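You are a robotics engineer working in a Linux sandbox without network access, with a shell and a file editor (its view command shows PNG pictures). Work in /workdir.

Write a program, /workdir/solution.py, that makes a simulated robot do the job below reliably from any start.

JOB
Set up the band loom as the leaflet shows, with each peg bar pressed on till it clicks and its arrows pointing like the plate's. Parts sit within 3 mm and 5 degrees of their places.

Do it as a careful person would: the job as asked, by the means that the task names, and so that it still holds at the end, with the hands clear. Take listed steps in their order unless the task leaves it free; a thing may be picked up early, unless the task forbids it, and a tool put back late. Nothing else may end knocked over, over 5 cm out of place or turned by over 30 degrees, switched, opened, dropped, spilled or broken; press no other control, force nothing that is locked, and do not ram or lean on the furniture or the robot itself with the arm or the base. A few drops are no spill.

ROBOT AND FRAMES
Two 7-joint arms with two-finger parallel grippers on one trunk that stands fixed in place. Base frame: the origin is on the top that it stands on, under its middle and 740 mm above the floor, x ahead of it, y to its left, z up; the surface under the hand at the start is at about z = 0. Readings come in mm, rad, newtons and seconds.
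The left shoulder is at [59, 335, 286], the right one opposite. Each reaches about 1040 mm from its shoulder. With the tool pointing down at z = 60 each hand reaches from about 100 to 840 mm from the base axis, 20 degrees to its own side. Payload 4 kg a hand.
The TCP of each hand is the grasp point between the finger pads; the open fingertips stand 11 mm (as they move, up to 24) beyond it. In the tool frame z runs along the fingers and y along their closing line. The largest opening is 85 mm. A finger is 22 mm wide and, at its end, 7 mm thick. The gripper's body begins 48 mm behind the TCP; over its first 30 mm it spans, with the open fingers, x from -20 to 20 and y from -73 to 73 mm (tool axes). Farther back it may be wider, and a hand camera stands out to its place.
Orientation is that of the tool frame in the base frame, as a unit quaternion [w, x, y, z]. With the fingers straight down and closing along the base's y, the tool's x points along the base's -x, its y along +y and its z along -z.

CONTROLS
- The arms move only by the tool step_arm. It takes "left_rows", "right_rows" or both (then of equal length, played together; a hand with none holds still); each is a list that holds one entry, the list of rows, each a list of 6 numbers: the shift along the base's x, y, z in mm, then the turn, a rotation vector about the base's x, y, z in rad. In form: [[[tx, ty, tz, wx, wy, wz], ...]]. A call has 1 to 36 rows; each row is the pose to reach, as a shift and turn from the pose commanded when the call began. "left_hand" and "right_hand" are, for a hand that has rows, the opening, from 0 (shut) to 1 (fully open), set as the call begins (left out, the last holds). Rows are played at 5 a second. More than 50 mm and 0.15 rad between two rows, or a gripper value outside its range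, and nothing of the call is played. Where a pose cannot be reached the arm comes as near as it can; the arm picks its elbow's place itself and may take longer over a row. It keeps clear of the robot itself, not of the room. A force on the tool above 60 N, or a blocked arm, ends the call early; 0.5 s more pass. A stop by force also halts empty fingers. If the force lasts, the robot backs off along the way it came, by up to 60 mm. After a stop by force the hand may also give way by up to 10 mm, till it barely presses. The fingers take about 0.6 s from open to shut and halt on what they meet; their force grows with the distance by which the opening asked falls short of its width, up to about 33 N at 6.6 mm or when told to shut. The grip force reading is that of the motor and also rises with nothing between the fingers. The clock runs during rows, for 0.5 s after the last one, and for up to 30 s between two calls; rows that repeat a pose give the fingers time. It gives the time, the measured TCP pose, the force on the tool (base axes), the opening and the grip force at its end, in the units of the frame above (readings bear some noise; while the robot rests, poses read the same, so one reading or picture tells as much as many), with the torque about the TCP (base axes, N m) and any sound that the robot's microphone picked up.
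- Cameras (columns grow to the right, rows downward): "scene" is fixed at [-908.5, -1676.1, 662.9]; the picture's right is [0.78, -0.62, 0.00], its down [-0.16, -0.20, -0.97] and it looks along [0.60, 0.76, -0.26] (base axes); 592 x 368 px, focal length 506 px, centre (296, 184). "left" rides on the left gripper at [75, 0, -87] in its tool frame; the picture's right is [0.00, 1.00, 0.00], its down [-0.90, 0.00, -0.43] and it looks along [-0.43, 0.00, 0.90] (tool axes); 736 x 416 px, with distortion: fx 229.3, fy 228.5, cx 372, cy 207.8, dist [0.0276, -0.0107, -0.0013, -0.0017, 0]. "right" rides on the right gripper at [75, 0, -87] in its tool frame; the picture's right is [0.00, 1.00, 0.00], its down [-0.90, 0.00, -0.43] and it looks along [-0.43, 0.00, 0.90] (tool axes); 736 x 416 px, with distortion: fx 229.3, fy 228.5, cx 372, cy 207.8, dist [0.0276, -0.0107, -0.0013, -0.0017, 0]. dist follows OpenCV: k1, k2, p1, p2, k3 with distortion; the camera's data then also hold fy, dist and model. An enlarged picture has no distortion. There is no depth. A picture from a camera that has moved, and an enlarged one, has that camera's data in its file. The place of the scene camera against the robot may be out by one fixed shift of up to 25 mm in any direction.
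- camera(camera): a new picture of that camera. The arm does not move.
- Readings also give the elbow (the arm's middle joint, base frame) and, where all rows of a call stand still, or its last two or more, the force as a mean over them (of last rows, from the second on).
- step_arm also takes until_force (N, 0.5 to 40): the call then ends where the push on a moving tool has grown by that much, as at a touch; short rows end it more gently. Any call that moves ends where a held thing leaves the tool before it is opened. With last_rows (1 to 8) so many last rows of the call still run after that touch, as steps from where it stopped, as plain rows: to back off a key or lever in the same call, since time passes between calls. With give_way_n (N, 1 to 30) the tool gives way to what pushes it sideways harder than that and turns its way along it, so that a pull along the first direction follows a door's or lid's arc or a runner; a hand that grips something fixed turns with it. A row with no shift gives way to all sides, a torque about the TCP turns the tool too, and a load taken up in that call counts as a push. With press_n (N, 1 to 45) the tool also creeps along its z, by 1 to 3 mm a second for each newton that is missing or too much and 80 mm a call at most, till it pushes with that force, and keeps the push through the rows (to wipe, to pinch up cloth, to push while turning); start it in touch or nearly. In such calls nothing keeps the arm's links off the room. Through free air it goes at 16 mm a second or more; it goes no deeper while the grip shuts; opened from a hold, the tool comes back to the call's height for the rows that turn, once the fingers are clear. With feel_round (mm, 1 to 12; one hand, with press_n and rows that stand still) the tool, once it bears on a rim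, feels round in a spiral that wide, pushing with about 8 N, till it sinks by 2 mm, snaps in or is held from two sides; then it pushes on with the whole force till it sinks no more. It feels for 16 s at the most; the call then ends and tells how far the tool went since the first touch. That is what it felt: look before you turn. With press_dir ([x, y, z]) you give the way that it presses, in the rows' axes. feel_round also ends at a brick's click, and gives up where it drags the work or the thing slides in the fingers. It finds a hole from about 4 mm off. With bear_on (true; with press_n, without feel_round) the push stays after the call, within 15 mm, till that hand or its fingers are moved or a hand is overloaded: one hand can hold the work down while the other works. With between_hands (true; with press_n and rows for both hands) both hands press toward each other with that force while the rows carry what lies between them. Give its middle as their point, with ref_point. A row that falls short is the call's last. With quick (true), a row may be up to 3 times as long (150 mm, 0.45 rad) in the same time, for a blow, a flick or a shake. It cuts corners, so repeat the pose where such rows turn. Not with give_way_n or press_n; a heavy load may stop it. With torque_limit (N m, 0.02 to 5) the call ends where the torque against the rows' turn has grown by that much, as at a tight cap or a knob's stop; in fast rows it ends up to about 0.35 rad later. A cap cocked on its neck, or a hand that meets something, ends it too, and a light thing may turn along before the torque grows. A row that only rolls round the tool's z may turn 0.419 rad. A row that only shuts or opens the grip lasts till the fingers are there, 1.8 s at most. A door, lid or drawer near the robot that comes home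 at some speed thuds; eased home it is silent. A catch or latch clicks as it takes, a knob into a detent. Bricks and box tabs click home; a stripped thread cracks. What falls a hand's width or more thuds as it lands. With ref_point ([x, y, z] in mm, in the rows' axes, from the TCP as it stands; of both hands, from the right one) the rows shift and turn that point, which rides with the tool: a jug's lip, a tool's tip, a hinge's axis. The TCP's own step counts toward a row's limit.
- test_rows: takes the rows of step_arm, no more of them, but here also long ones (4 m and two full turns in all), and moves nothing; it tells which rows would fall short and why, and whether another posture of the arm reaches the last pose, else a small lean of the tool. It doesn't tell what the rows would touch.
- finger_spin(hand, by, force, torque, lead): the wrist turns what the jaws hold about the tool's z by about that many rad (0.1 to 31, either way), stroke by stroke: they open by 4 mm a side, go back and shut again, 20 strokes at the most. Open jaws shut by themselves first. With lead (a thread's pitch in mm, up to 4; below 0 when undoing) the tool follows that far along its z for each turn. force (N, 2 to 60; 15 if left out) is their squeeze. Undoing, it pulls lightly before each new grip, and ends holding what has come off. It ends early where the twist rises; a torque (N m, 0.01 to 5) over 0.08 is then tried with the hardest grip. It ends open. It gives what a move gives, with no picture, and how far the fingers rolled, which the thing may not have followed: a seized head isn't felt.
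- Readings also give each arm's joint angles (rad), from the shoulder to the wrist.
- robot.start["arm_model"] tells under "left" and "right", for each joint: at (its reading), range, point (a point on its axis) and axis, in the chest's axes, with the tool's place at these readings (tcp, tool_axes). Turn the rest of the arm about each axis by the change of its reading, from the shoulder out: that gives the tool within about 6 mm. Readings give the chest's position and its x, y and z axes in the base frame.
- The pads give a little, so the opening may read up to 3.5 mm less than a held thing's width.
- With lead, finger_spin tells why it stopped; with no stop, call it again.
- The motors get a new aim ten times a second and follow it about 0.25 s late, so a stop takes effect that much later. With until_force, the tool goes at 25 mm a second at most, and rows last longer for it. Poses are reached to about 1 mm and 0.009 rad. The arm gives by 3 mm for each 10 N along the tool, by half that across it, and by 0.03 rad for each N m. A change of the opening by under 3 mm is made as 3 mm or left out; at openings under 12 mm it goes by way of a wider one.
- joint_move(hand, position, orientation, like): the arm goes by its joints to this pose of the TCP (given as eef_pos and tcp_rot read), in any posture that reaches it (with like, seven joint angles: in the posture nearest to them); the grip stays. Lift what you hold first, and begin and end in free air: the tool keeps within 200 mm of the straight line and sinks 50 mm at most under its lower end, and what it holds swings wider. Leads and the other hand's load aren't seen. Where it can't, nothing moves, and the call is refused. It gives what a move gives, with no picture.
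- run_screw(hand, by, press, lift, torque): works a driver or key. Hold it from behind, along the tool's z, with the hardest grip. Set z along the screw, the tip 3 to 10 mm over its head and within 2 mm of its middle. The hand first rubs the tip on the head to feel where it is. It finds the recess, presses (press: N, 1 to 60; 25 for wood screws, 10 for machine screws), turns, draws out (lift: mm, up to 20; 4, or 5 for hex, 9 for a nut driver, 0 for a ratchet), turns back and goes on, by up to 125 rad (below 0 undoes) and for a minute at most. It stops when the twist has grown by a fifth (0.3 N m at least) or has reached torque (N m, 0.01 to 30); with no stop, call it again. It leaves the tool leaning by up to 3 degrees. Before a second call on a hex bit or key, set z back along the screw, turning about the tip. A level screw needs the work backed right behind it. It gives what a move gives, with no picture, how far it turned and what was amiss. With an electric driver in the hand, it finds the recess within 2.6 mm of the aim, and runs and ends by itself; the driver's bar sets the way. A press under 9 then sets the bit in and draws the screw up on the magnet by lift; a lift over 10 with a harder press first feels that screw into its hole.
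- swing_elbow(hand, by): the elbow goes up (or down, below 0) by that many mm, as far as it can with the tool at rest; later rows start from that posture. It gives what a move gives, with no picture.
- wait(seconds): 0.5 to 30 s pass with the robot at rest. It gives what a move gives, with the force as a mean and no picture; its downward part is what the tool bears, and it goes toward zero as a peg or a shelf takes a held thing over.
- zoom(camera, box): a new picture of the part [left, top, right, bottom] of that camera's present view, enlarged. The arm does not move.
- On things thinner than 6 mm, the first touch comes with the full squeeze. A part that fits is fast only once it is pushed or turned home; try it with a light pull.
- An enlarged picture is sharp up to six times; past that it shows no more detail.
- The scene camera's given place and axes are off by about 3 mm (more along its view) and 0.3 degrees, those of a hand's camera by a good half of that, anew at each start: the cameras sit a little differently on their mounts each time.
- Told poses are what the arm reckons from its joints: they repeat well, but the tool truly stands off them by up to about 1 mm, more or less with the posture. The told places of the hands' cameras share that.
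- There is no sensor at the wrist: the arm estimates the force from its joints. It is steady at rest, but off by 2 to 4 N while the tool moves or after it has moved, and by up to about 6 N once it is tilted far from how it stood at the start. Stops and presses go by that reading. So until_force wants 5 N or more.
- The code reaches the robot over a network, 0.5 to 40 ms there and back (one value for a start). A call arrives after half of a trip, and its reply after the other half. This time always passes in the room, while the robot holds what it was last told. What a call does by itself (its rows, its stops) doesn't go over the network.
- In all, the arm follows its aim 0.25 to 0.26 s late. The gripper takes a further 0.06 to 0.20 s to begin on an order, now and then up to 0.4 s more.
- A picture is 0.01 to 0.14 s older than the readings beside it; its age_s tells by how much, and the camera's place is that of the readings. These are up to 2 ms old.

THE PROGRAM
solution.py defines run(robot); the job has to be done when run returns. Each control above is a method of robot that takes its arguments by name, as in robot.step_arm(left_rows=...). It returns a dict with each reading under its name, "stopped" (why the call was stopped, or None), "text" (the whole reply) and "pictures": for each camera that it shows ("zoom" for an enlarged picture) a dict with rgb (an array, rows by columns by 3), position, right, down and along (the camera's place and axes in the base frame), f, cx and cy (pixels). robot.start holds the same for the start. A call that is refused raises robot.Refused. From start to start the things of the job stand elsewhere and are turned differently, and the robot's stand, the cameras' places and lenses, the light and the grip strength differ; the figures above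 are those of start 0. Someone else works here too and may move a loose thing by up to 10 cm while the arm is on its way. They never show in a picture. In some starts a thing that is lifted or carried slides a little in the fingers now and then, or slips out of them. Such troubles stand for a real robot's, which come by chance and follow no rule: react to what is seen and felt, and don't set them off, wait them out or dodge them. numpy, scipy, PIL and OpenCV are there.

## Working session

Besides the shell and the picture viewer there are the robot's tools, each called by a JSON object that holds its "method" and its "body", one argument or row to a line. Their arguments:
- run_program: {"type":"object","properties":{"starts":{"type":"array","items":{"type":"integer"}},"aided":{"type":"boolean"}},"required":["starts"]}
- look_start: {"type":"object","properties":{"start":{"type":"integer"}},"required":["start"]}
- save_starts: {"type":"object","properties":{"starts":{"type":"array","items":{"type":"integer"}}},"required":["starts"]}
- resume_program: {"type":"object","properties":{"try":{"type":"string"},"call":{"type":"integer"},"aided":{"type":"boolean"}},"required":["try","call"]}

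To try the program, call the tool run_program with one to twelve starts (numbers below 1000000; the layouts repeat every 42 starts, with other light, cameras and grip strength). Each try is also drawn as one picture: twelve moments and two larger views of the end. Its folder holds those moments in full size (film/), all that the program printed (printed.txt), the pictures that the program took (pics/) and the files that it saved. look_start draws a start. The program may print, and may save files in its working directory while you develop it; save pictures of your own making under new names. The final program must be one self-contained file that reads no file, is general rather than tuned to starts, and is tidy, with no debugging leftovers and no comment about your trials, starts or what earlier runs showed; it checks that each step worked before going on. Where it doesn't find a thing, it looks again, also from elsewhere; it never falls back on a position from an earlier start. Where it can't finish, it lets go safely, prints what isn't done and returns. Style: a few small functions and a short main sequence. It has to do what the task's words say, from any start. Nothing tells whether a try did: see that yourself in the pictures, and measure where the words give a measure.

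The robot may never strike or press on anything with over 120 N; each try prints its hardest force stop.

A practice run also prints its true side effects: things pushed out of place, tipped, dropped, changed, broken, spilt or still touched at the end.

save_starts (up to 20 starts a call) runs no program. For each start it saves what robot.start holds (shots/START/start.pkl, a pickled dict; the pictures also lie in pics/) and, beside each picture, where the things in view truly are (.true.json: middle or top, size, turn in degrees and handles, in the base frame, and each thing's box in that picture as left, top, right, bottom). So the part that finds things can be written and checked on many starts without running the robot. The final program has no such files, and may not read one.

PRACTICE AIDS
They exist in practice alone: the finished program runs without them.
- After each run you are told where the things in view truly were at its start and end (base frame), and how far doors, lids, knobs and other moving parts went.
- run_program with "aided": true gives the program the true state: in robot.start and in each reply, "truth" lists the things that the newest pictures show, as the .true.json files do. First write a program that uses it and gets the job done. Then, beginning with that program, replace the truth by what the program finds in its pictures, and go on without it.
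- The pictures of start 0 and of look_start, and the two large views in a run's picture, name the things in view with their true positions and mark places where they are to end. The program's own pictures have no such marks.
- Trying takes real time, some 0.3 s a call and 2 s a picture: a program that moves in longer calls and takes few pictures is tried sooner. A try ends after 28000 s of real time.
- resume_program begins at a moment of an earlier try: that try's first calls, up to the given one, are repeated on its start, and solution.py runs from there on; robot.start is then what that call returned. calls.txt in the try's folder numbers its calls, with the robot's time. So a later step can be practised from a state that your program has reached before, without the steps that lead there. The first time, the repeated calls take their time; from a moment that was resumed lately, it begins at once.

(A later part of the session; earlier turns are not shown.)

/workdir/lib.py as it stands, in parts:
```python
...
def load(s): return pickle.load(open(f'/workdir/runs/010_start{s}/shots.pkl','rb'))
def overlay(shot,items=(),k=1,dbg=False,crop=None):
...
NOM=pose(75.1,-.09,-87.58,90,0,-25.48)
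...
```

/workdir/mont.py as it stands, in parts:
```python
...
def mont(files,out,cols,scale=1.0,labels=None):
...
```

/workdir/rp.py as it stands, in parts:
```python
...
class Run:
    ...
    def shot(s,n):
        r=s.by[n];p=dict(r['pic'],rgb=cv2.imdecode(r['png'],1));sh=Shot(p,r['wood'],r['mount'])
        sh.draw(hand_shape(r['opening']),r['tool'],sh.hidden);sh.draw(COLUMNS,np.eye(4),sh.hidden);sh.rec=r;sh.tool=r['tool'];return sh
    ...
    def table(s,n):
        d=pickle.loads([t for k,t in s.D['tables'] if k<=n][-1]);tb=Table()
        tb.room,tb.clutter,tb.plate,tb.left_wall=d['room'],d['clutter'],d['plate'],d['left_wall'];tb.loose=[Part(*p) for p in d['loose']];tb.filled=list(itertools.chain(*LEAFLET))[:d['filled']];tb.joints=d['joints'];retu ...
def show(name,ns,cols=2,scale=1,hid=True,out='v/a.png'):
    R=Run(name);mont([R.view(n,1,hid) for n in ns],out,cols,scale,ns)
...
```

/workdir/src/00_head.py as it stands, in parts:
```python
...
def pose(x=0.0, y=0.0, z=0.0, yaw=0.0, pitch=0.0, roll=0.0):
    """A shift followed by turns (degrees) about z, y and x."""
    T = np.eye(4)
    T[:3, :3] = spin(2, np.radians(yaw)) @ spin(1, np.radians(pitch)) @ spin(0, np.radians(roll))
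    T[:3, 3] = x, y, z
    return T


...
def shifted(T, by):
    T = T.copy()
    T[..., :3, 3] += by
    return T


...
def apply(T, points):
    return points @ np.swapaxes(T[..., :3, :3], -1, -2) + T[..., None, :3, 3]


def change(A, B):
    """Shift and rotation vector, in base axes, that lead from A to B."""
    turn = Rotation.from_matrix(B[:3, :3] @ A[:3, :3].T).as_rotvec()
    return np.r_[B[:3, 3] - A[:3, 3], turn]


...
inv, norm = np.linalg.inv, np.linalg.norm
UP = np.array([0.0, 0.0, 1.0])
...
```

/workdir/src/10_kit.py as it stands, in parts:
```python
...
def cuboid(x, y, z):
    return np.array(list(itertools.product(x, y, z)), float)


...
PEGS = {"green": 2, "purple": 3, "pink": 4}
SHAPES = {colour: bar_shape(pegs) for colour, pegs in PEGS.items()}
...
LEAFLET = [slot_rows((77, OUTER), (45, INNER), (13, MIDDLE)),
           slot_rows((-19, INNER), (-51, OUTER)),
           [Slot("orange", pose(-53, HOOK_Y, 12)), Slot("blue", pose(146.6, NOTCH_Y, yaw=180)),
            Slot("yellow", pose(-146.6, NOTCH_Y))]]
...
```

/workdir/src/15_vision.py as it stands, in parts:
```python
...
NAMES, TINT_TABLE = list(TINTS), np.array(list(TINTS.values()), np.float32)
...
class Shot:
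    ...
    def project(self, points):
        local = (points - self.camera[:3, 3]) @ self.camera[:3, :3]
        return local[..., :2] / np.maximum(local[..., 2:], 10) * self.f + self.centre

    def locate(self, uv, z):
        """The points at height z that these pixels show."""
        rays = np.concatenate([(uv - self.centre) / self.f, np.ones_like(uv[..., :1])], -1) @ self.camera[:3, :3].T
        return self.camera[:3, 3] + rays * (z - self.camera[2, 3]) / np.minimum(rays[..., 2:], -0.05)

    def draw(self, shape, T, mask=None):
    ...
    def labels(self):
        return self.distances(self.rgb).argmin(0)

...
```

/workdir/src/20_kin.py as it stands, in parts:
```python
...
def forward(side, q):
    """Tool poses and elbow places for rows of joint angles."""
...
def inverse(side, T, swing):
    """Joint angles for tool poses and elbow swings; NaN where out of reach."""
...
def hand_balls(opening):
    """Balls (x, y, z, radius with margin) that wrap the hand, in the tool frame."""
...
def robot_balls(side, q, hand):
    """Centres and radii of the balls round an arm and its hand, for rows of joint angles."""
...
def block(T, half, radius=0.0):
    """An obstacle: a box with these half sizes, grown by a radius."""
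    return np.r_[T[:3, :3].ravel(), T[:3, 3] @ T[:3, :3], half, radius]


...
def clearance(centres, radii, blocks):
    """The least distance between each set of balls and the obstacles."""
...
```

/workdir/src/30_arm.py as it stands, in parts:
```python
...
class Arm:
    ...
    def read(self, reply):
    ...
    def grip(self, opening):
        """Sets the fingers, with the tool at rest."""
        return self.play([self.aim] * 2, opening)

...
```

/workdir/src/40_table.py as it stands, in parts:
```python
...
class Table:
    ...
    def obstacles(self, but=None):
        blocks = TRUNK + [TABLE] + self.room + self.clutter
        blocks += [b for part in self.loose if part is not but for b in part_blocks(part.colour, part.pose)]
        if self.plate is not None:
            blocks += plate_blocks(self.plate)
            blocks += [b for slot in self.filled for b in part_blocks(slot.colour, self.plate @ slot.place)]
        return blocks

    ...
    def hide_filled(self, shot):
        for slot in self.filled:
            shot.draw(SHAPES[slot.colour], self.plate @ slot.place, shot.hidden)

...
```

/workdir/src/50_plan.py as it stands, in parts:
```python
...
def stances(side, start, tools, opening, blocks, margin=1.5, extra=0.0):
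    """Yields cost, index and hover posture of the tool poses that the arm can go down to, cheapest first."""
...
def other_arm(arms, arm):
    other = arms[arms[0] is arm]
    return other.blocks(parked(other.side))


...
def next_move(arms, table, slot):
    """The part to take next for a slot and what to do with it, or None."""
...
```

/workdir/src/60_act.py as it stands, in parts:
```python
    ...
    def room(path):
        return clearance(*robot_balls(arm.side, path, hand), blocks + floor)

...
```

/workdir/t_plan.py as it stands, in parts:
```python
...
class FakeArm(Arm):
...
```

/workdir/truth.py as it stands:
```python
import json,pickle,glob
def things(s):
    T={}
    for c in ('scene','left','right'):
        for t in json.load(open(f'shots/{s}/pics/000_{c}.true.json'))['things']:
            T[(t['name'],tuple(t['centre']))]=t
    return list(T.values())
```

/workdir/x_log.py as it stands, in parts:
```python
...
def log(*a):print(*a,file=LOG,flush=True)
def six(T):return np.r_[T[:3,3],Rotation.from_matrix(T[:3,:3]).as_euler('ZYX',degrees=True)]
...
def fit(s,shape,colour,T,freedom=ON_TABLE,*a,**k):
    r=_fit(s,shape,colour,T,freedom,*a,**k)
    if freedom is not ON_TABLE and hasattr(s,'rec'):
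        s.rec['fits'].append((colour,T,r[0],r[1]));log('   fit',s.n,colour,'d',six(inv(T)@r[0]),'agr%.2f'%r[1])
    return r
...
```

```bash
cd /workdir; cat > t.py <<'E'
from rp import *
from t_plan import FakeArm
R=Run('017_start2')
tb=R.table(9999)
print(six(tb.plate),tb.left_wall)
for p in tb.loose:print(p.colour,six(p.pose).round())
R=Run('017_start4')
tb=R.table(9999)
print(six(tb.plate),tb.left_wall)
for p in tb.loose:print(p.colour,six(p.pose).round())
E
python3 t.py; ./lg 017_start4 | grep -B3 -m1 'no clear way'; ./lg 017_start4 | grep -B8 -m1 'grip missed'; ./lg 017_start2 | grep '^==\|^!!' | cut -c1-170
```

```text
[267.24  96.11   0.   -89.96   0.     0.  ] 645.0
green [ 86. 417.   8. -94.   0.  90.]
yellow [258. 317.   0. 133.  -0.   0.]
purple [ 165.  535.    8. -136.    0.   90.]
[385.79  66.47   0.   -89.15   0.     0.  ] 595.0
green [156. 457.   8.  79.   0.  90.]
green [ 124.  161.    8. -109.    0.   90.]
yellow [ 334.  267.    0. -129.    0.    0.]
green [ 299. -309.    8.  -29.    0.   90.]
green [ 437. -276.    8.  169.    0.   90.]
green [88. 12.  8. 18. -0. 90.]
!! SEARCH end {}
survey (array([387.93,  60.3 ,  -0.  , -88.85,  -0.  ,   0.  ]), {}, 18, np.float64(595.0)) cpu7.5
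== FLIP green right [ 124.  161.    8. -109.    0.   90.] -> [230.  85.   0. -60.   0.   0.] tool [107. 167.  27. -19. -30. 180.] cost6.2 filled 0 cpu8
!! SETBACK no clear way ['take', 'take', 'go_over', 'travel']
  #60 t80.3 joint r n0  [216.7  44.7  77. ] F [ 1.5 -1.3 -0.1] w 85.2 0.0  
  #61 t81.1 step_ r n1 {'right_hand': 1.0} [216.8  44.7  77.2] F [ 1.4 -1.4 -0.1] w 85.2 0.1  
   note 62 [('pink', [219.0, 30.0], 0.93, [0.4, 0.0])] 
  #63 t82.6 step_ r n4  [218.4  32.4  33.4] F [ 1.1 -2.1  1.1] w 85.2 0.0  
  #64 t84.0 step_ r n4 {'until_force': 10} [218.7  28.5  19. ] F [ 0.3 -1.6  1.1] w 85.2 0.0  
  #65 t85.9 step_ r n2 {'right_hand': 0.0} [217.1  32.2  26.5] F [-3.2  0.4 16.4] w 0.0 29.2  
  #66 t88.1 step_ r n2 {'right_hand': 1.0} [217.   32.2  26.7] F [ 0.8 -1.1 -0.2] w 85.2 0.0  
  #67 t89.9 step_ r n6  [217.7  44.3  76.8] F [ 0.4 -0.8 -1.7] w 85.2 0.0  
!! SETBACK the grip missed ['take', 'take']
== FLIP green right [ 87. 130.   8. 138.   0.  90.] -> [130. 149.   0. -60.   0.   0.] tool [  99.  143.   27. -132.  -30. -180.] cost4.9 filled 0 cpu6
== SEAT green right [130. 149.   0. -60.   0.   0.] -> [351. 159.   8. -90.  -0.   0.] tool [130. 149.  28. 120.  -0. 180.] cost1.1 filled 0 cpu7
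== FLIP pink right [329. 300.   8. -80.  -0.  90.] -> [130. 150.  -0. -90.   0.  -0.] tool [ 317.  297.   18. -170.   20.  180.] cost4.1 filled 1 cpu8
== SEAT pink right [130. 150.  -0. -90.   0.  -0.] -> [351. 100.   8. -90.   0.   0.] tool [ 130.  150.   28.   90.   -0. -180.] cost1.5 filled 1 cpu8
== FLIP green left [384. -97.   8. 142.  -0.  90.] -> [ 280. -176.    0.  -90.   -0.    0.] tool [ 394.  -84.   27. -128.  -30. -180.] cost5.0 filled 2 cpu9
!! SETBACK stopped in row 17 (left hand): the held thing left the tool; the commanded pose is now the measured  ['put_down', 'go_over', 'travel', 'check']
!! SEARCH {'green': 1} [ 315. -163.   80.]
!! SEARCH end {}
== SEAT green left [ 295. -219.   -0. -116.   -0.    0.] -> [351.  39.   8. -90.   0.   0.] tool [ 295. -219.   28. -116.   -0. -180.] cost1.4 filled 2 cpu10
== FLIP purple left [ 278.  -77.    8. -103.    0.   90.] -> [ 305. -127.   -0.  -60.   -0.   -0.] tool [263. -74.  24. 167.  30. 180.] cost4.3 filled 3 cpu11
== SEAT purple right [ 305. -127.   -0.  -60.   -0.   -0.] -> [318. 158.   8. -90.   0.   0.] tool [ 305. -127.   28.  120.    0. -180.] cost2.0 filled 3 cpu12
== FLIP purple right [ 92.  63.   8. 161.  -0.  90.] -> [130. 148.  -0. -90.   0.  -0.] tool [ 96.  77.  24.  71.  20. 180.] cost3.8 filled 4 cpu12
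== SEAT purple right [130. 148.  -0. -90.   0.  -0.] -> [318.  98.   8. -90.   0.   0.] tool [ 130.  148.   28.   90.   -0. -180.] cost1.4 filled 4 cpu13
== FLIP purple left [140. 343.   8.  98.   0.  90.] -> [ 355.  421.   -0. -150.   -0.   -0.] tool [ 156.  345.   24. -172.  -40.  180.] cost7.3 filled 5 cpu14
== SEAT purple left [ 355.  421.   -0. -150.   -0.   -0.] -> [318.  36.   8. -90.   0.   0.] tool [ 355.  421.   28.   30.    0. -180.] cost2.3 filled 5 cpu14
!! SETBACK stopped in row 6 (left hand): the held thing left the tool; the commanded pose is now the measured o ['seat', 'go_over', 'travel', 'check']
!! SEARCH {'purple': 1} [380. 168.  75.]
!! SEARCH end {}
== SEAT purple left [ 388.  242.   -0. -124.   -0.    0.] -> [318.  36.   8. -90.   0.   0.] tool [388. 242.  28.  56.   0. 180.] cost1.5 filled 5 cpu15
== FLIP pink left [ 190. -139.    8.   69.   -0.   90.] -> [ 202. -143.    0. -120.   -0.    0.] tool [ 201. -143.   19.  -21.   30.  180.] cost5.1 filled 6 cpu16
== SEAT pink left [ 202. -143.    0. -120.   -0.    0.] -> [284. 155.   8. -90.   0.   0.] tool [ 202. -143.   28. -120.   -0. -180.] cost2.2 filled 6 cpu17
== FLIP green left [ 354. -185.    8.   -2.   -0.   90.] -> [ 205. -129.    0.  -90.   -0.    0.] tool [ 353. -200.   27.  -92.   10.  180.] cost4.8 filled 7 cpu18
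== SEAT green left [ 205. -129.    0.  -90.   -0.    0.] -> [284.  96.   8. -90.   0.   0.] tool [ 205. -129.   28.  -90.   -0. -180.] cost1.7 filled 7 cpu18
== FLIP pink left [ 216. -247.    8. -148.    0.   90.] -> [ 230. -154.    0. -120.    0.    0.] tool [ 210. -237.   19.  122.   30.  180.] cost4.3 filled 8 cpu19
== SEAT pink left [ 230. -154.    0. -120.    0.    0.] -> [284.  36.   8. -90.   0.   0.] tool [ 230. -154.   28. -120.    0. -180.] cost1.4 filled 8 cpu19
== SHIFT purple right [  14.  154.    8. -160.   -0.   90.] -> [128. 134.   8. 170.  -0.  90.] tool [  10.  166.   26. -160.    0.  180.] cost8.3 filled 9 cpu21
== FLIP purple right [128. 134.   8. 170.  -0.  90.] -> [130. 146.  -0. -90.   0.  -0.] tool [130. 147.  23.  80.  10. 180.] cost4.7 filled 9 cpu21
== SEAT purple right [130. 146.  -0. -90.   0.  -0.] -> [252. 156.   8. -90.   0.   0.] tool [ 130.  146.   28.   90.   -0. -180.] cost1.4 filled 9 cpu22
== SHIFT purple left [517. 384.   8. -37.  -0.  90.] -> [488. 483.   8. -37.  -0.  90.] tool [517. 385.  24.  53.  15. 180.] cost9.1 filled 10 cpu24
!! SEARCH {'purple': 1} [509. 374.   8.]
!! SEARCH end {}
== SHIFT purple left [517. 384.   8. -38.  -0.  90.] -> [343. 321.   8. -98.  -0.  90.] tool [499. 381.  29. 142.  30. 180.] cost8.8 filled 10 cpu25
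== FLIP purple right [343. 321.   8. -98.  -0.  90.] -> [130. 147.  -0. -60.   0.  -0.] tool [328. 323.  24. 172.  20. 180.] cost4.8 filled 10 cpu26
== SEAT purple right [130. 147.  -0. -60.   0.  -0.] -> [252.  98.   8. -90.   0.   0.] tool [ 130.  147.   28.  120.   -0. -180.] cost1.3 filled 10 cpu26
!! SETBACK no plan []
== FLIP green right [ 319. -259.    8.   38.    0.   90.] -> [ 305. -128.   -0. -150.   -0.   -0.] tool [ 329. -271.   27.  128.  -20.  180.] cost5.2 filled 11 cpu28
== SEAT green right [ 305. -128.   -0. -150.   -0.   -0.] -> [219. 157.   8. -90.   0.   0.] tool [ 305. -128.   28.   30.    0. -180.] cost1.4 filled 11 cpu28
!! SETBACK stopped in row 5 (right hand): the held thing left the tool; the commanded pose is now the measured  ['seat', 'go_over', 'travel', 'check']
!! SEARCH {'green': 1} [289.  25.  73.]
!! SEARCH end {}
== SEAT green right [ 301.  -51.   -0. -131.   -0.   -0.] -> [219. 157.   8. -90.   0.   0.] tool [ 301.  -51.   28.   49.    0. -180.] cost0.9 filled 11 cpu29
== FLIP pink left [232. 482.   8.  51.   0.  90.] -> [330. 372.   0. -60.   0.   0.] tool [242. 474.  19. -39.  30. 180.] cost7.2 filled 12 cpu29
== SEAT pink left [330. 372.   0. -60.   0.   0.] -> [218.  97.   8. -90.   0.   0.] tool [ 330.  372.   28.  -60.    0. -180.] cost3.1 filled 12 cpu30
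!! SETBACK no plan []
== SEAT orange right [139. -67.  -0.  89.   0.  -0.] -> [188. 149.  12. -90.   0.   0.] tool [ 139.  -67.   27.  -91.   -0. -180.] cost3.7 filled 13 cpu31
== SEAT blue left [ 446. -227.   -0. -125.   -0.   -0.] -> [281. -50.   0.  90.   0.   0.] tool [ 446. -227.   31. -125.   -0.  180.] cost3.0 filled 14 cpu31
== SHIFT yellow right [ 229.  340.    0. -167.   -0.    0.] -> [258. 317.   0. 133.  -0.   0.] tool [ 229.  340.   37.  103.    0. -180.] cost5.1 filled 15 cpu32
== SEAT yellow right [258. 317.   0. 133.  -0.   0.] -> [280. 243.   0. -90.   0.   0.] tool [ 258.  317.   31.  133.   -0. -180.] cost2.8 filled 15 cpu32
```

```bash
cd /workdir; cat truth.py; cat > t.py <<'E'
from rp import *
from truth import things
import json
for s in range(6):
    R=Run('017_start%d'%s);tb=R.table(0 if 0 else R.D['tables'][0][0])
    T=things(s);pl=[t for t in T if 'plate' in t['name']][0]
    print(s,len(T),'plate',pl['centre'][:2],'wall',tb.left_wall,'back',tb.room[0][9]-500,[ (six(np.r_[np.c_[b[:9].reshape(3,3),b[:9].reshape(3,3)@b[9:12]],[[0,0,0,1]]]@pose(-100,0,-135))[[0,1,3]].round().tolist(),b[13].round()) for b in tb.room[2:]],len(tb.clutter))
print(Counter(t['name'] for s in range(42) for t in things(s)))
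print([sum(('bar' in t['name'] or 'cup' in t['name'] or 'hook' in t['name']) for t in things(s)) for s in range(42)])
st=pickle.load(open('shots/0/start.pkl','rb'))
print([j['range'] for j in st['arm_model']['left']['joints']] if 'joints' in st['arm_model']['left'] else st['arm_model']['left'])
E
python3 t.py
```

```text
import json,pickle,glob
def things(s):
    T={}
    for c in ('scene','left','right'):
        for t in json.load(open(f'shots/{s}/pics/000_{c}.true.json'))['things']:
            T[(t['name'],tuple(t['centre']))]=t
    return list(T.values())
0 16 plate [344.0, -35.0] wall 545.0 back 745.0 [([487.0, -28.0, -3.0], np.float64(226.0)), ([537.0, -835.0, 0.0], np.float64(218.0))] 18
1 16 plate [396.0, 132.0] wall 695.0 back 745.0 [([329.0, -970.0, -1.0], np.float64(218.0)), ([533.0, -620.0, 0.0], np.float64(218.0)), ([538.0, 158.0, -0.0], np.float64(226.0))] 19
2 16 plate [275.0, 100.0] wall 645.0 back 650.0 [([438.0, -690.0, 0.0], np.float64(218.0)), ([437.0, 107.0, 0.0], np.float64(230.0))] 22
3 16 plate [359.0, -121.0] wall 450.0 back 695.0 [([483.0, -925.0, -1.0], np.float64(218.0)), ([488.0, -105.0, 0.0], np.float64(228.0))] 14
4 16 plate [388.0, 63.0] wall 595.0 back 745.0 [([328.0, -1095.0, -1.0], np.float64(218.0)), ([523.0, -18.0, -4.0], np.float64(226.0)), ([538.0, -735.0, 0.0], np.float64(218.0))] 18
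5 16 plate [375.0, 0.0] wall 545.0 back 750.0 [([513.0, -5.0, -2.0], np.float64(223.0)), ([538.0, -760.0, -0.0], np.float64(218.0))] 17
Counter({'medium peg bar': 235, 'short peg bar': 144, 'long peg bar': 128, 'band cup': 83, 'loom plate': 42, 'band hook': 40})
[15, 15, 15, 15, 15, 15, 15, 15, 15, 15, 15, 15, 15, 15, 15, 15, 15, 15, 15, 15, 15, 15, 15, 15, 15, 15, 15, 15, 15, 15, 15, 15, 15, 15, 15, 15, 15, 15, 15, 15, 15, 15]
{'at': [-0.10018, 0.34418, -0.73548, 1.57202, 0.23597, 1.31685, 2.47558], 'range': [[-3.05433, 3.05433], [-2.19911, 2.19911], [-3.05433, 3.05433], [0.03491, 2.53073], [-3.05433, 3.05433], [-2.04204, 2.04204], [-3.05433, 3.05433]], 'point': [[60.0, 330.0, -128.3], [59.5, 335.3, 0.0], [129.5, 348.8, 198.1], [196.6, 350.8, 397.6], [351.7, 221.1, 346.6], [432.2, 157.6, 320.0], [432.1, 157.5, 152.5]], 'axis': [[0.0, 0.0, -1.0], [-0.1, 0.995, 0.0], [0.3358, 0.0338, 0.9413], [0.5542, 0.801, -0.2264], [0.7612, -0.5978, -0.2514], [0.6176, 0.7865, -0.0002], [-0.0002, -0.0001, -1.0]], 'slides': [False, False, False, False, False, False, False], 'tcp': [432.1, 157.5, 10.5], 'tool_axes': [[-1.0, -0.0003, 0.0002], [-0.0003, 1.0, -0.0001], [-0.0002, -0.0001, -1.0]]}
```

```bash
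cd /workdir; cat > t.py <<'E'
from rp import *
from t_plan import FakeArm
R=Run('017_start4')
tb=R.table(R.D['tables'][0][0])
arms=[FakeArm('left'),FakeArm('right')]
for a,q in zip(arms,tb.joints):a.joints=q
part,m=next_move(arms,tb,LEAFLET[0][0])
tool=part.pose@m.grip.tool
print(six(tool),m.arm.side)
blocks=tb.obstacles(part)+other_arm(arms,m.arm)
c,k,q=next(stances('right',m.arm.joints,tool[None],m.grip.opening,blocks))
print(q,m.arm.joints)
hand=np.vstack([hand_balls(w) for w in (85,m.grip.opening)])
blocks=tb.obstacles()+other_arm(arms,m.arm)+[block(pose(), (3000, 3000, 30))]
for name,qq in (('goal',q),('start',m.arm.joints)):
    C,r=robot_balls('right',qq[None],hand)
    d=np.array([[clearance(C[:,i:i+1],r[i:i+1],[b])[0] for b in blocks] for i in range(len(r))])
    i,j=np.unravel_index(d.argmin(),d.shape);print(name,d.min(),i,len(r),C[0,i],r[i],j,blocks[j][9:])
for by in (20,50,130,260):
    qq=inverse('right',shifted(forward('right',q[None])[0],by*UP),q[2])
    C,r=robot_balls('right',qq,hand)
    d=np.array([[clearance(C[:,i:i+1],r[i:i+1],[b])[0] for b in blocks] for i in range(len(r))])
    i,j=np.unravel_index(d.argmin(),d.shape);print(by,qq,d.min(),i,C[0,i],r[i],j,blocks[j][9:])
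E
python3 t.py
```

```text
[107.34 166.52  27.49 -19.46 -30.   180.  ] right
[ 1.51  0.93  0.5   1.39 -0.82  1.38  2.6 ] [-1.14 -0.53  0.52  2.23  0.25  1.38  1.64]
goal 10.547286987304688 43 96 [-53.21 223.25 353.48] 62.0 71 [ 484.22 -330.    102.07  210.4     0.      0.     75.  ]
start 18.445960998535156 11 96 [ 157.48 -307.23  326.08] 17.0 7 [ 265. -330.  -60.   35.    0.    0.   68.]
20 [[ 1.51  0.9   0.5   1.38 -0.8   1.41  2.57]] 8.500106811523438 43 [-53.21 223.25 373.48] 62.0 71 [ 484.22 -330.    102.07  210.4     0.      0.     75.  ]
50 [[ 1.51  0.85  0.5   1.35 -0.77  1.46  2.53]] 5.49176025390625 43 [-53.21 223.25 403.48] 62.0 71 [ 484.22 -330.    102.07  210.4     0.      0.     75.  ]
130 [[ 1.52  0.76  0.5   1.26 -0.72  1.6   2.42]] -4.0537872314453125 31 [ 75.25 239.38 282.99] 21.0 71 [ 484.22 -330.    102.07  210.4     0.      0.     75.  ]
260 [[ 1.55  0.67  0.5   0.97 -0.71  1.9   2.23]] -13.045364379882812 43 [-53.21 223.25 613.48] 62.0 71 [ 484.22 -330.    102.07  210.4     0.      0.     75.  ]
```

```bash
cd /workdir; cat > t.py <<'E'
from rp import *
out=[];ims=[]
for s in range(6):
    R=Run('017_start%d'%s);prev=None
    for r in R.D['shots']:
        f=[x for x in r['fits'] if x[0]!='plate']
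        if f and r['opening']<60 and len(r['fits'])==1 and not np.allclose(f[0][1],f[0][2]):
            if prev is not None and r['n']-prev<8: prev=r['n'];continue
            prev=r['n'];c,T0,T1,q=f[0]
            sh=R.shot(r['n']);tool=r['tool']
            if c in PEGS: sh.draw([cuboid((-80,4),(-30,30),(-10,30))],tool,sh.hidden)
            T,a=sh.fit(SHAPES[c],c,T0,(4,0.2,0.02,1e-4,1e-4,1e-4),(24,12,6,4),tool[:3,:3])
            d=(inv(tool)@T-inv(tool)@T0)[:3,3]
            drawn=(sh.draw(SHAPES[c],T0)>0)&(sh.hidden==0)
            out.append('%d/%d %s x%.1f y%.1f a%.2f c%.2f'%(s,r['n'],c[:2],d[0],d[1],a,np.mean(sh.labels[drawn]==NAMES.index(c))))
            if len(ims)<40:ims.append(overlay(sh,[(SHAPES[c],T)]))
for i in range(0,len(out),4):print(' | '.join(out[i:i+4]))
mont(ims[:9],'v/a.png',3,.6)
E
python3 t.py
```

```text
0/54 gr x-0.4 y0.0 a0.97 c0.94 | 0/84 pi x-1.4 y0.1 a1.00 c0.93 | 0/113 gr x-2.1 y0.1 a1.00 c0.83 | 0/142 pu x-1.2 y0.2 a0.98 c0.94
0/171 pu x-0.5 y0.1 a0.94 c0.98 | 0/201 pu x2.4 y-1.1 a0.12 c0.79 | 1/59 gr x-0.2 y0.1 a0.90 c0.98 | 1/89 pi x-0.9 y0.1 a1.00 c0.91
1/119 gr x0.4 y0.0 a1.00 c0.99 | 1/148 pu x0.8 y0.0 a1.00 c1.00 | 1/181 pu x1.5 y-0.1 a0.98 c1.00 | 2/56 gr x-0.8 y-0.0 a0.97 c0.94
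2/85 pi x1.1 y0.1 a0.99 c0.94 | 2/117 gr x-0.8 y-0.1 a1.00 c0.92 | 2/147 pu x1.5 y-0.1 a0.98 c0.96 | 2/176 pu x-0.4 y-0.1 a1.00 c0.98
2/216 pu x1.7 y-0.3 a0.98 c0.94 | 2/245 pi x-0.5 y-0.2 a1.00 c0.96 | 2/274 gr x-0.3 y-0.1 a1.00 c0.97 | 2/306 pi x-0.1 y-0.1 a1.00 c0.97
2/347 pu x0.6 y-0.1 a0.98 c0.97 | 2/396 pu x-1.1 y-0.2 a1.00 c0.93 | 2/436 gr x1.2 y-0.0 a0.88 c1.00 | 2/469 pi x0.8 y-0.2 a1.00 c0.96
2/488 or x0.8 y-0.2 a0.75 c0.93 | 2/507 bl x-0.4 y-0.1 a0.75 c0.56 | 2/537 ye x-0.9 y-0.0 a0.90 c0.95 | 3/48 gr x-0.8 y-0.1 a1.00 c0.94
3/77 pi x-1.0 y-0.1 a1.00 c0.94 | 3/106 gr x0.4 y-0.1 a1.00 c0.98 | 3/144 pu x0.2 y-0.1 a0.98 c1.00 | 3/173 pu x0.3 y-0.2 a0.92 c1.00
3/202 pu x-0.6 y-0.1 a0.98 c0.98 | 3/231 pi x0.2 y-0.1 a1.00 c0.98 | 3/261 gr x-0.1 y-0.1 a0.95 c0.95 | 3/290 pi x0.1 y-0.2 a0.99 c0.97
3/319 pu x-0.2 y-0.0 a1.00 c1.00 | 3/361 pu x0.0 y-0.1 a0.98 c0.97 | 3/401 pu x-0.3 y-0.1 a0.96 c0.99 | 3/430 gr x-1.2 y0.1 a1.00 c0.91
3/464 pi x-1.5 y-0.2 a1.00 c0.87 | 3/495 gr x-0.9 y-0.1 a1.00 c0.94 | 3/513 or x-0.4 y-0.0 a0.75 c0.78 | 3/543 bl x-0.1 y0.0 a0.86 c0.59
3/562 ye x-0.3 y0.0 a0.70 c0.93 | 4/87 pi x-1.5 y-0.0 a1.00 c0.93 | 4/117 pu x-2.1 y-0.0 a0.98 c0.87 | 4/147 pu x-2.1 y0.0 a0.82 c0.89
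4/177 pu x-3.1 y0.1 a0.98 c0.85 | 4/208 pi x0.4 y0.1 a1.00 c0.94 | 4/238 pi x-1.6 y0.1 a1.00 c0.92 | 4/268 pu x-2.4 y-0.0 a0.86 c0.88
4/313 pu x-2.2 y0.1 a1.00 c0.89 | 4/353 pu x-2.0 y-0.1 a0.90 c0.91 | 4/383 pi x-1.5 y0.1 a1.00 c0.94 | 4/403 or x0.6 y0.0 a0.74 c0.86
4/421 bl x-1.2 y0.0 a0.86 c0.64 | 4/442 ye x-0.9 y0.1 a0.84 c0.94 | 5/48 gr x-1.2 y0.0 a1.00 c0.88 | 5/82 pi x0.7 y-0.0 a0.97 c0.97
5/112 gr x-1.1 y0.1 a1.00 c0.89 | 5/141 pu x-0.9 y-0.0 a0.96 c0.96 | 5/171 pu x2.9 y0.1 a0.98 c0.92 | 5/200 pu x0.3 y0.2 a0.98 c0.96
5/229 pi x0.9 y0.2 a1.00 c0.94 | 5/259 gr x-0.6 y0.1 a1.00 c0.92
```

View /workdir/v/a.png

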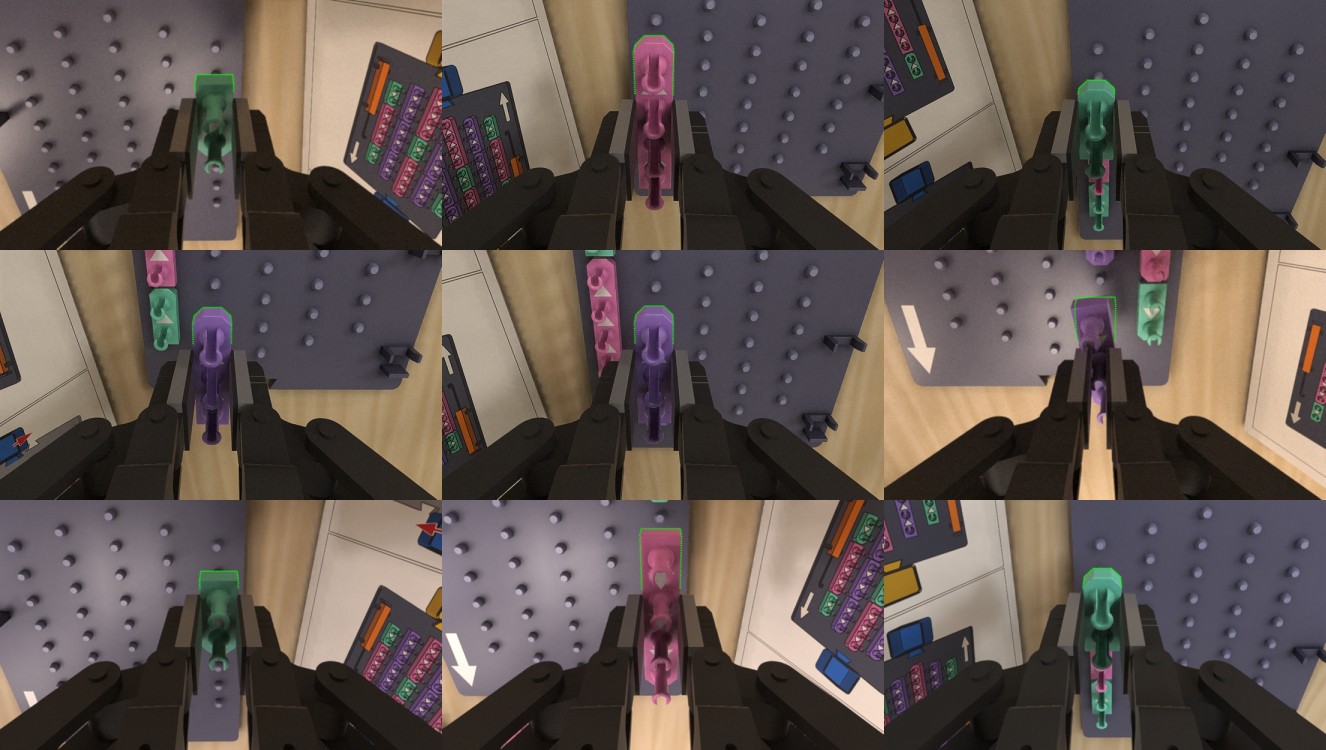

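```bash
cd /workdir; cat > t.py <<'E'
from rp import *
import re
out=[]
for s in range(6):
    R=Run('017_start%d'%s);prev=None;L=open(R.dir+'/log.txt').read().split('\n');shots=R.D['shots']
    for i,r in enumerate(shots):
        f=[x for x in r['fits'] if x[0]!='plate']
        if f and r['opening']<60 and len(r['fits'])==1 and not np.allclose(f[0][1],f[0][2]):
            if prev is not None and r['n']-prev<8: prev=r['n'];continue
            prev=r['n'];c,T0,T1,q=f[0]
            p=shots[i-1];P=min([x[1] for x in p['fits'] if x[0]==c],key=lambda T:norm(T[:2,3]-p['tool'][:2,3]))
            k=[j for j,l in enumerate(L) if l.startswith('  #%d '%(p['n']+3))][0]
            e=np.array([float(v) for v in re.findall(r'-?\d+\.\d*',L[k+1].split('q')[0])])
            tool=r['tool'];nom=inv(tool)@T0
            G=P@inv(nom);G2=shifted(G,e[:3]);G2[:3,:3]=Rotation.from_rotvec(np.radians(e[3:])).as_matrix()@G[:3,:3]
            told=inv(G2)@P;ih=shifted(nom,(told-nom)[:3,3]*(1,0,1))
            sh=R.shot(r['n'])
            if c in PEGS: sh.draw([cuboid((-80,4),(-30,30),(-10,30))],tool,sh.hidden)
            T,a=sh.fit(SHAPES[c],c,tool@ih,(4,0.2,0.02,1e-4,1e-4,1e-4),(24,12,6,4),tool[:3,:3])
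            d=(inv(tool)@T-ih)[:3,3];t=(told-nom)[:3,3];rot=np.degrees(change(nom,told)[3:])
            out.append('%d/%d %s%s%s t(%.1f %.1f %.1f) p%.1f dx%.1f'%(s,r['n'],r['side'][0],c[:2],'+' if nom[0,0]>0 else '-',*t,rot[1],d[0]))
for i in range(0,len(out),4):print(' | '.join(out[i:i+4]))
E
python3 t.py
```

```text
0/54 rgr- t(-0.7 -0.2 -0.2) p0.2 dx0.3 | 0/84 lpi+ t(-0.6 -0.3 0.2) p0.2 dx-0.9 | 0/113 lgr+ t(-0.4 -0.4 0.4) p0.7 dx-1.9 | 0/142 lpu+ t(-0.1 0.4 -0.3) p0.3 dx-1.0
0/171 lpu+ t(0.1 0.2 -0.1) p-0.1 dx-0.6 | 0/201 rpu- t(-0.4 0.6 1.0) p0.0 dx2.5 | 1/59 rgr- t(0.1 -0.7 -0.2) p-0.1 dx-0.2 | 1/89 rpi- t(-0.7 -0.1 0.1) p-0.0 dx-0.2
1/119 lgr+ t(-0.3 0.6 -0.3) p0.1 dx0.8 | 1/148 lpu+ t(-0.2 0.6 -0.9) p0.3 dx1.4 | 1/181 lpu+ t(0.2 -0.7 -0.9) p0.5 dx1.7 | 2/56 rgr- t(-0.7 -0.2 -0.5) p-0.2 dx0.2
2/85 rpi- t(0.8 0.3 -0.6) p-0.0 dx0.6 | 2/117 lgr+ t(-0.1 0.6 -0.3) p-0.3 dx-0.6 | 2/147 rpu- t(1.2 -0.1 -0.5) p0.2 dx0.5 | 2/176 rpu- t(-0.4 0.2 -1.2) p0.1 dx0.5
2/216 lpu- t(0.4 0.3 0.1) p-0.1 dx1.3 | 2/245 lpi+ t(-0.1 0.1 -1.3) p-0.1 dx0.1 | 2/274 lgr+ t(0.3 0.3 -1.0) p-0.2 dx-0.2 | 2/306 lpi+ t(0.3 -0.2 -0.2) p0.2 dx-0.3
2/347 rpu- t(0.6 -0.2 -0.4) p0.0 dx0.2 | 2/396 rpu- t(-0.8 0.1 -0.5) p0.2 dx-0.1 | 2/436 rgr- t(0.3 0.4 -0.3) p0.3 dx1.0 | 2/469 lpi+ t(0.3 -0.2 0.4) p-0.2 dx0.3
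2/488 ror- t(-0.2 0.4 0.1) p-0.2 dx1.0 | 2/507 lbl+ t(-0.0 0.9 -0.1) p0.3 dx-0.2 | 2/537 rye+ t(-0.3 0.1 -0.5) p0.2 dx-0.2 | 3/48 lgr+ t(0.1 0.2 -0.3) p0.2 dx-0.7
3/77 lpi+ t(-0.2 0.1 0.6) p-0.0 dx-1.1 | 3/106 lgr+ t(0.9 -0.3 0.3) p0.2 dx-0.7 | 3/144 lpu+ t(0.4 -0.2 0.5) p0.1 dx-0.4 | 3/173 lpu+ t(0.3 0.1 0.5) p-0.2 dx-0.2
3/202 lpu+ t(0.0 -0.1 -0.8) p-0.1 dx-0.3 | 3/231 lpi+ t(0.2 -0.2 0.1) p0.3 dx-0.0 | 3/261 rgr- t(-0.0 0.4 1.0) p0.2 dx-0.7 | 3/290 rpi+ t(-0.1 0.8 0.3) p0.0 dx0.1
3/319 rpu+ t(-0.1 0.2 -0.7) p0.0 dx0.2 | 3/361 rpu- t(0.4 1.4 -0.3) p0.0 dx-0.2 | 3/401 rpu+ t(-0.0 -0.4 -0.3) p0.5 dx-0.2 | 3/430 rgr+ t(-1.0 0.1 -0.7) p0.1 dx0.1
3/464 lpi- t(-0.4 -0.2 0.8) p-0.2 dx-1.4 | 3/495 lgr+ t(-0.0 -0.3 -0.7) p-0.1 dx-0.5 | 3/513 lor+ t(-0.3 -0.3 -1.1) p0.1 dx0.3 | 3/543 rbl+ t(0.0 0.1 -0.8) p-0.3 dx0.8
3/562 rye+ t(-0.2 0.3 0.2) p-0.2 dx-0.2 | 4/87 lpi+ t(0.3 -0.0 -0.2) p-0.1 dx-1.7 | 4/117 lpu- t(-0.2 0.0 0.3) p-0.1 dx-2.0 | 4/147 lpu+ t(-1.0 1.0 0.9) p-0.3 dx-1.5
4/177 lpu+ t(-0.7 -0.4 0.0) p-0.1 dx-2.4 | 4/208 rpi- t(-0.2 0.6 -0.1) p-0.4 dx0.7 | 4/238 lpi+ t(-0.3 1.0 0.8) p0.1 dx-1.7 | 4/268 lpu+ t(-0.9 0.7 0.4) p0.1 dx-1.7
4/313 lpu+ t(-0.2 -0.5 0.0) p-0.0 dx-2.0 | 4/353 lpu+ t(-0.1 0.5 -0.6) p0.1 dx-1.7 | 4/383 lpi+ t(0.2 -0.1 -0.6) p0.3 dx-1.5 | 4/403 ror- t(-0.0 0.3 -0.0) p0.2 dx0.7
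4/421 rbl+ t(-0.0 -0.5 -0.7) p0.1 dx-0.6 | 4/442 lye+ t(-0.3 0.1 -0.4) p-0.3 dx-0.4 | 5/48 lgr+ t(0.0 0.2 -0.6) p0.0 dx-0.9 | 5/82 lpi+ t(0.8 0.7 0.0) p-0.0 dx-0.1
5/112 lgr+ t(-0.2 0.9 -0.5) p0.1 dx-0.7 | 5/141 lpu+ t(-0.7 0.8 0.0) p0.1 dx-0.3 | 5/171 rpu- t(-0.0 0.2 -0.7) p-0.2 dx3.2 | 5/200 rpu- t(-0.4 0.7 0.5) p-0.1 dx0.5
5/229 rpi- t(0.3 -0.2 -0.3) p0.2 dx0.8 | 5/259 lgr+ t(0.0 -0.2 -0.4) p0.2 dx-0.5
```

```bash
cd /workdir; cat > t.py <<'E'
from rp import *
for s in range(6):
    R=Run('017_start%d'%s)
    for side in('left','right'):
        r=[r for r in R.D['shots'] if r['side']==side][-1]
        eye=NOM;print(s,side,(eye[:3,:3]@r['mount'][:3,3]).round(2),end='   ')
    print()
R=Run('017_start4')
ns=[r['n'] for r in R.D['shots'] if 168<r['n']<192];print(ns)
show('017_start4',ns[:4],2,.9)
E
python3 t.py; W=170 ./lg 017_start4 | grep -A26 '#169 '
```

```text
0 left [-0.08  3.51  3.03]   0 right [-1.03  2.7   3.37]   
1 left [-3.47  1.04  2.78]   1 right [-2.51  0.66  2.59]   
2 left [-1.67  0.41  2.19]   2 right [-0.75 -0.32  2.77]   
3 left [ 2.56  0.6  -1.77]   3 right [ 0.28 -1.33  0.01]   
4 left [0.5  2.26 3.24]   4 right [0.79 1.42 3.2 ]   
5 left [-1.85 -2.18  1.75]   5 right [ 1.56  0.03 -0.67]   
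[171, 177, 178, 180, 181, 188, 191]
  #169 t266.3 step_ l n6  [443.7 333.6  82.3] F [ 0.1 -1.5  0.6] w 70.8 0.1  
== SEAT purple left [430. 312.   0. -30.   0.   0.] -> [433.   3.   8. -89.   0.   0.] tool [ 430.  312.   28.  -30.    0. -180.] cost1.6 filled 3 cpu42
  #170 t269.8 step_ l n14 {'left_hand': 0.35} [430.3 310.7  88.2] F [-0.9 -0.8  0. ] w 30.0 0.1  
   note 171 [('purple', [433.0, 311.0], 0.97, [2.8, 0.1])] 
  #172 t271.3 step_ l n4  [432.9 310.   43.2] F [ 0.6 -0.5  0.1] w 30.0 0.2  
  #173 t272.6 step_ l n4 {'until_force': 10} [433.  310.1  27.6] F [ 0.2 -0.4 -0.2] w 30.0 0.1  
  #174 t274.2 step_ l n2 {'left_hand': 0.0} [433.  310.1  27.9] F [0.1 0.1 1. ] w 16.1 35.9  
  #175 t275.9 step_ l n6  [432.8 309.9  87.7] F [-1.1 -0.7 -0.7] w 16.1 36.0  
  #176 t278.3 step_ l n9  [433.1   1.5  95.8] F [ 0.1 -0.5 -1.1] w 16.1 34.9  
   fit 177 purple d [-3.18 -0.03 -0.66 -0.18 -0.76  0.12] agr0.65
   fit 178 plate d [-1.21  1.38 -0.55 -0.17 -0.21 -0.04] agr0.86
  #179 t279.6 step_ l n3  [434.9  -0.8  65.8] F [-1.4 -1.5  0.2] w 16.1 36.1  
   fit 180 purple d [-0.1  -0.04 -0.13 -0.07  0.17  0.05] agr0.54
   fit 181 plate d [-0.09  0.16 -0.46 -0.08 -0.13  0.05] agr0.92
  #182 t281.0 step_ l n3  [435.3  -0.1  54.2] F [-0.7 -0.6  1.1] w 16.1 35.8  
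  #183 t283.2 step_ l n7 {'until_force': 8} [435.6  -0.3  41.8] F [-0.4 -1.   2.4] w 16.1 36.0 stopped in row 7 (left hand): TOUCH 
  #184 t284.8 step_ l n5 {'press_n': 30} [436.1  -0.7  41.7] F [-7.1  5.1 30.3] w 16.1 36.0  
  #185 t291.9 step_ l n5 {'press_n': 38, 'feel_round': 3} [433.8   5.   35.9] F [-1.2  0.4  0.4] w 16.1 35.9 stopped in row 5 (left hand): it sank and bears again, or is 
  #186 t293.0 step_ l n2 {'left_hand': 0.24} [434.1   4.   35.5] F [0.2 0.  0.4] w 19.9 0.0  
  #187 t294.8 step_ l n6  [433.6   4.4  96.4] F [-0.4 -0.2 -1. ] w 19.9 0.0  
== FLIP pink right [ 218.   82.    8. -167.   -0.   90.] -> [215.  94.  -0. -90.   0.  -0.] tool [215.  94.  18. 103.  20. 180.] cost4.4 filled 4 cpu43
  #189 t298.8 step_ l n15  [365.4 329.3 580.5] F [ 0.  -0.8 -1.6] w 19.9 0.0  
  #190 t303.5 step_ r n20 {'right_hand': 1.0} [211.6 104.1  76.9] F [ 2.  -0.9  0.3] w 85.2 0.0  
   note 191 [('pink', [217.0, 97.0], 0.95, [3.2, 0.3])] 
  #192 t305.2 step_ r n4  [215.7  99.5  32.5] F [ 1.8 -0.5  1.8] w 85.2 0.0  
  #193 t306.3 step_ r n3 {'until_force': 10} [215.7  97.1  17.7] F [ 1.3 -1.   1. ] w 85.2 0.0  
  #194 t308.0 step_ r n2 {'right_hand': 0.0} [216.1  97.7  18.6] F [ 1.1 -0.9 -0.1] w 78.7 36.0  
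```

View /workdir/v/a.png

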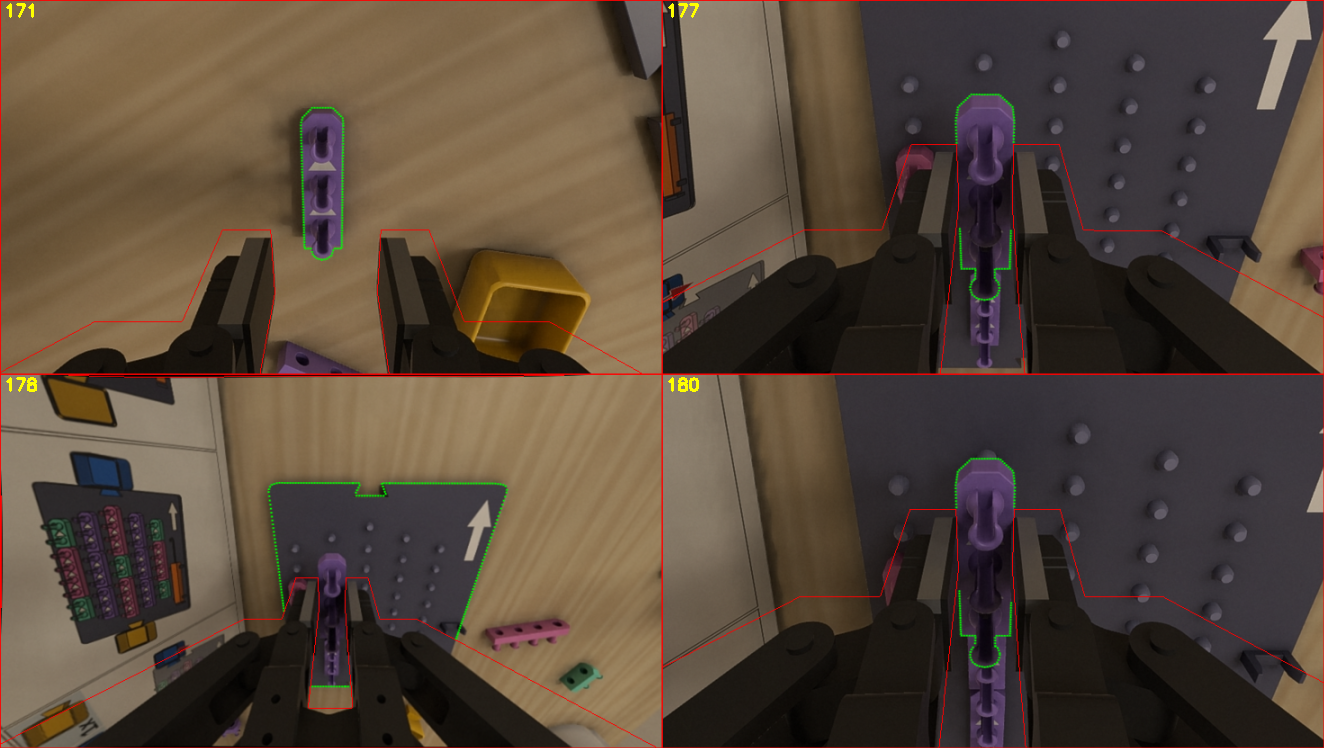

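```bash
cd /workdir; cat > t.py <<'E'
from rp import *
for s in range(6):
    R=Run('017_start%d'%s);o={'left':[],'right':[]}
    for r in R.D['shots']:
        f=[x for x in r['fits'] if x[0]=='plate']
        if not f or len(o[r['side']])>9:continue
        sh=R.shot(r['n']);tb=R.table(r['n']);tb.plate=f[0][2];tb.hide_filled(sh)
        sh.draw([cuboid((-45,45),(-10,10),(-5,30))],r['tool'],sh.hidden)
        T,a=sh.fit(SHAPES['plate'],'plate',f[0][2],(20,20,20,.1,.1,.1),(5,3,3,3))
        tool=r['tool'];n=tool[:3,:3].T@T[:3,2];n0=tool[:3,:3].T@UP
        foot=sh.locate(sh.project(tool[:3,3][None]),8)[0]
        z=(foot-apply(T,np.array([[0,0,8.]]))[0])@T[:3,2]
        tr=[t for t in r['truth'] if 'plate' in t['name']][0]['centre']
        e=tool[:3,:3].T@(T[:3,3]-np.r_[tr[:2],0])
        o[r['side']].append([*np.degrees(n-n0)[:2],-z,*e[:2],a])
    for k,v in o.items():
        if v:print(s,k,len(v),np.median(v,0),np.std(v,0))
E
python3 t.py
```

```text
0 left 8 [-0.09 -0.03 -0.35  0.69  0.64  0.96] [0.03 0.07 0.26 0.4  0.26 0.01]
0 right 2 [-0.27  0.05 -0.79 -0.96 -0.24  0.84] [0.09 0.08 0.42 0.05 0.19 0.03]
1 left 6 [-0.25 -0.07 -0.12 -0.7  -0.09  0.95] [0.06 0.11 0.26 0.66 0.43 0.03]
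1 right 4 [-0.28  0.14 -0.68  0.46 -0.32  0.94] [0.09 0.16 0.87 0.18 0.41 0.01]
2 left 10 [-0.1  -0.03 -0.2   0.53  0.58  0.84] [0.05 0.24 0.3  0.66 0.93 0.07]
2 right 10 [-0.05 -0.24  0.26 -0.48 -0.43  0.93] [0.09 0.23 0.48 0.19 0.23 0.07]
3 left 10 [-0.06  0.05 -0.2   0.59 -0.7   0.96] [0.12 0.12 0.55 0.59 0.4  0.01]
3 right 10 [-0.19  0.05 -0.75  0.57 -0.72  0.84] [0.09 0.41 0.17 0.55 0.56 0.04]
4 left 10 [-0.23 -0.04 -0.72  1.68  0.    0.94] [0.08 0.16 0.33 0.95 0.33 0.03]
4 right 6 [ 0.28  0.18  0.22 -1.72  0.81  0.92] [0.05 0.22 0.41 0.19 0.38 0.09]
5 left 10 [-0.17 -0.1   0.36  0.6  -0.4   0.96] [0.14 0.11 0.3  0.43 0.35 0.05]
5 right 6 [ 0.07 -0.16 -0.55 -0.62  0.47  0.83] [0.08 0.36 0.5  0.27 0.5  0.05]
```

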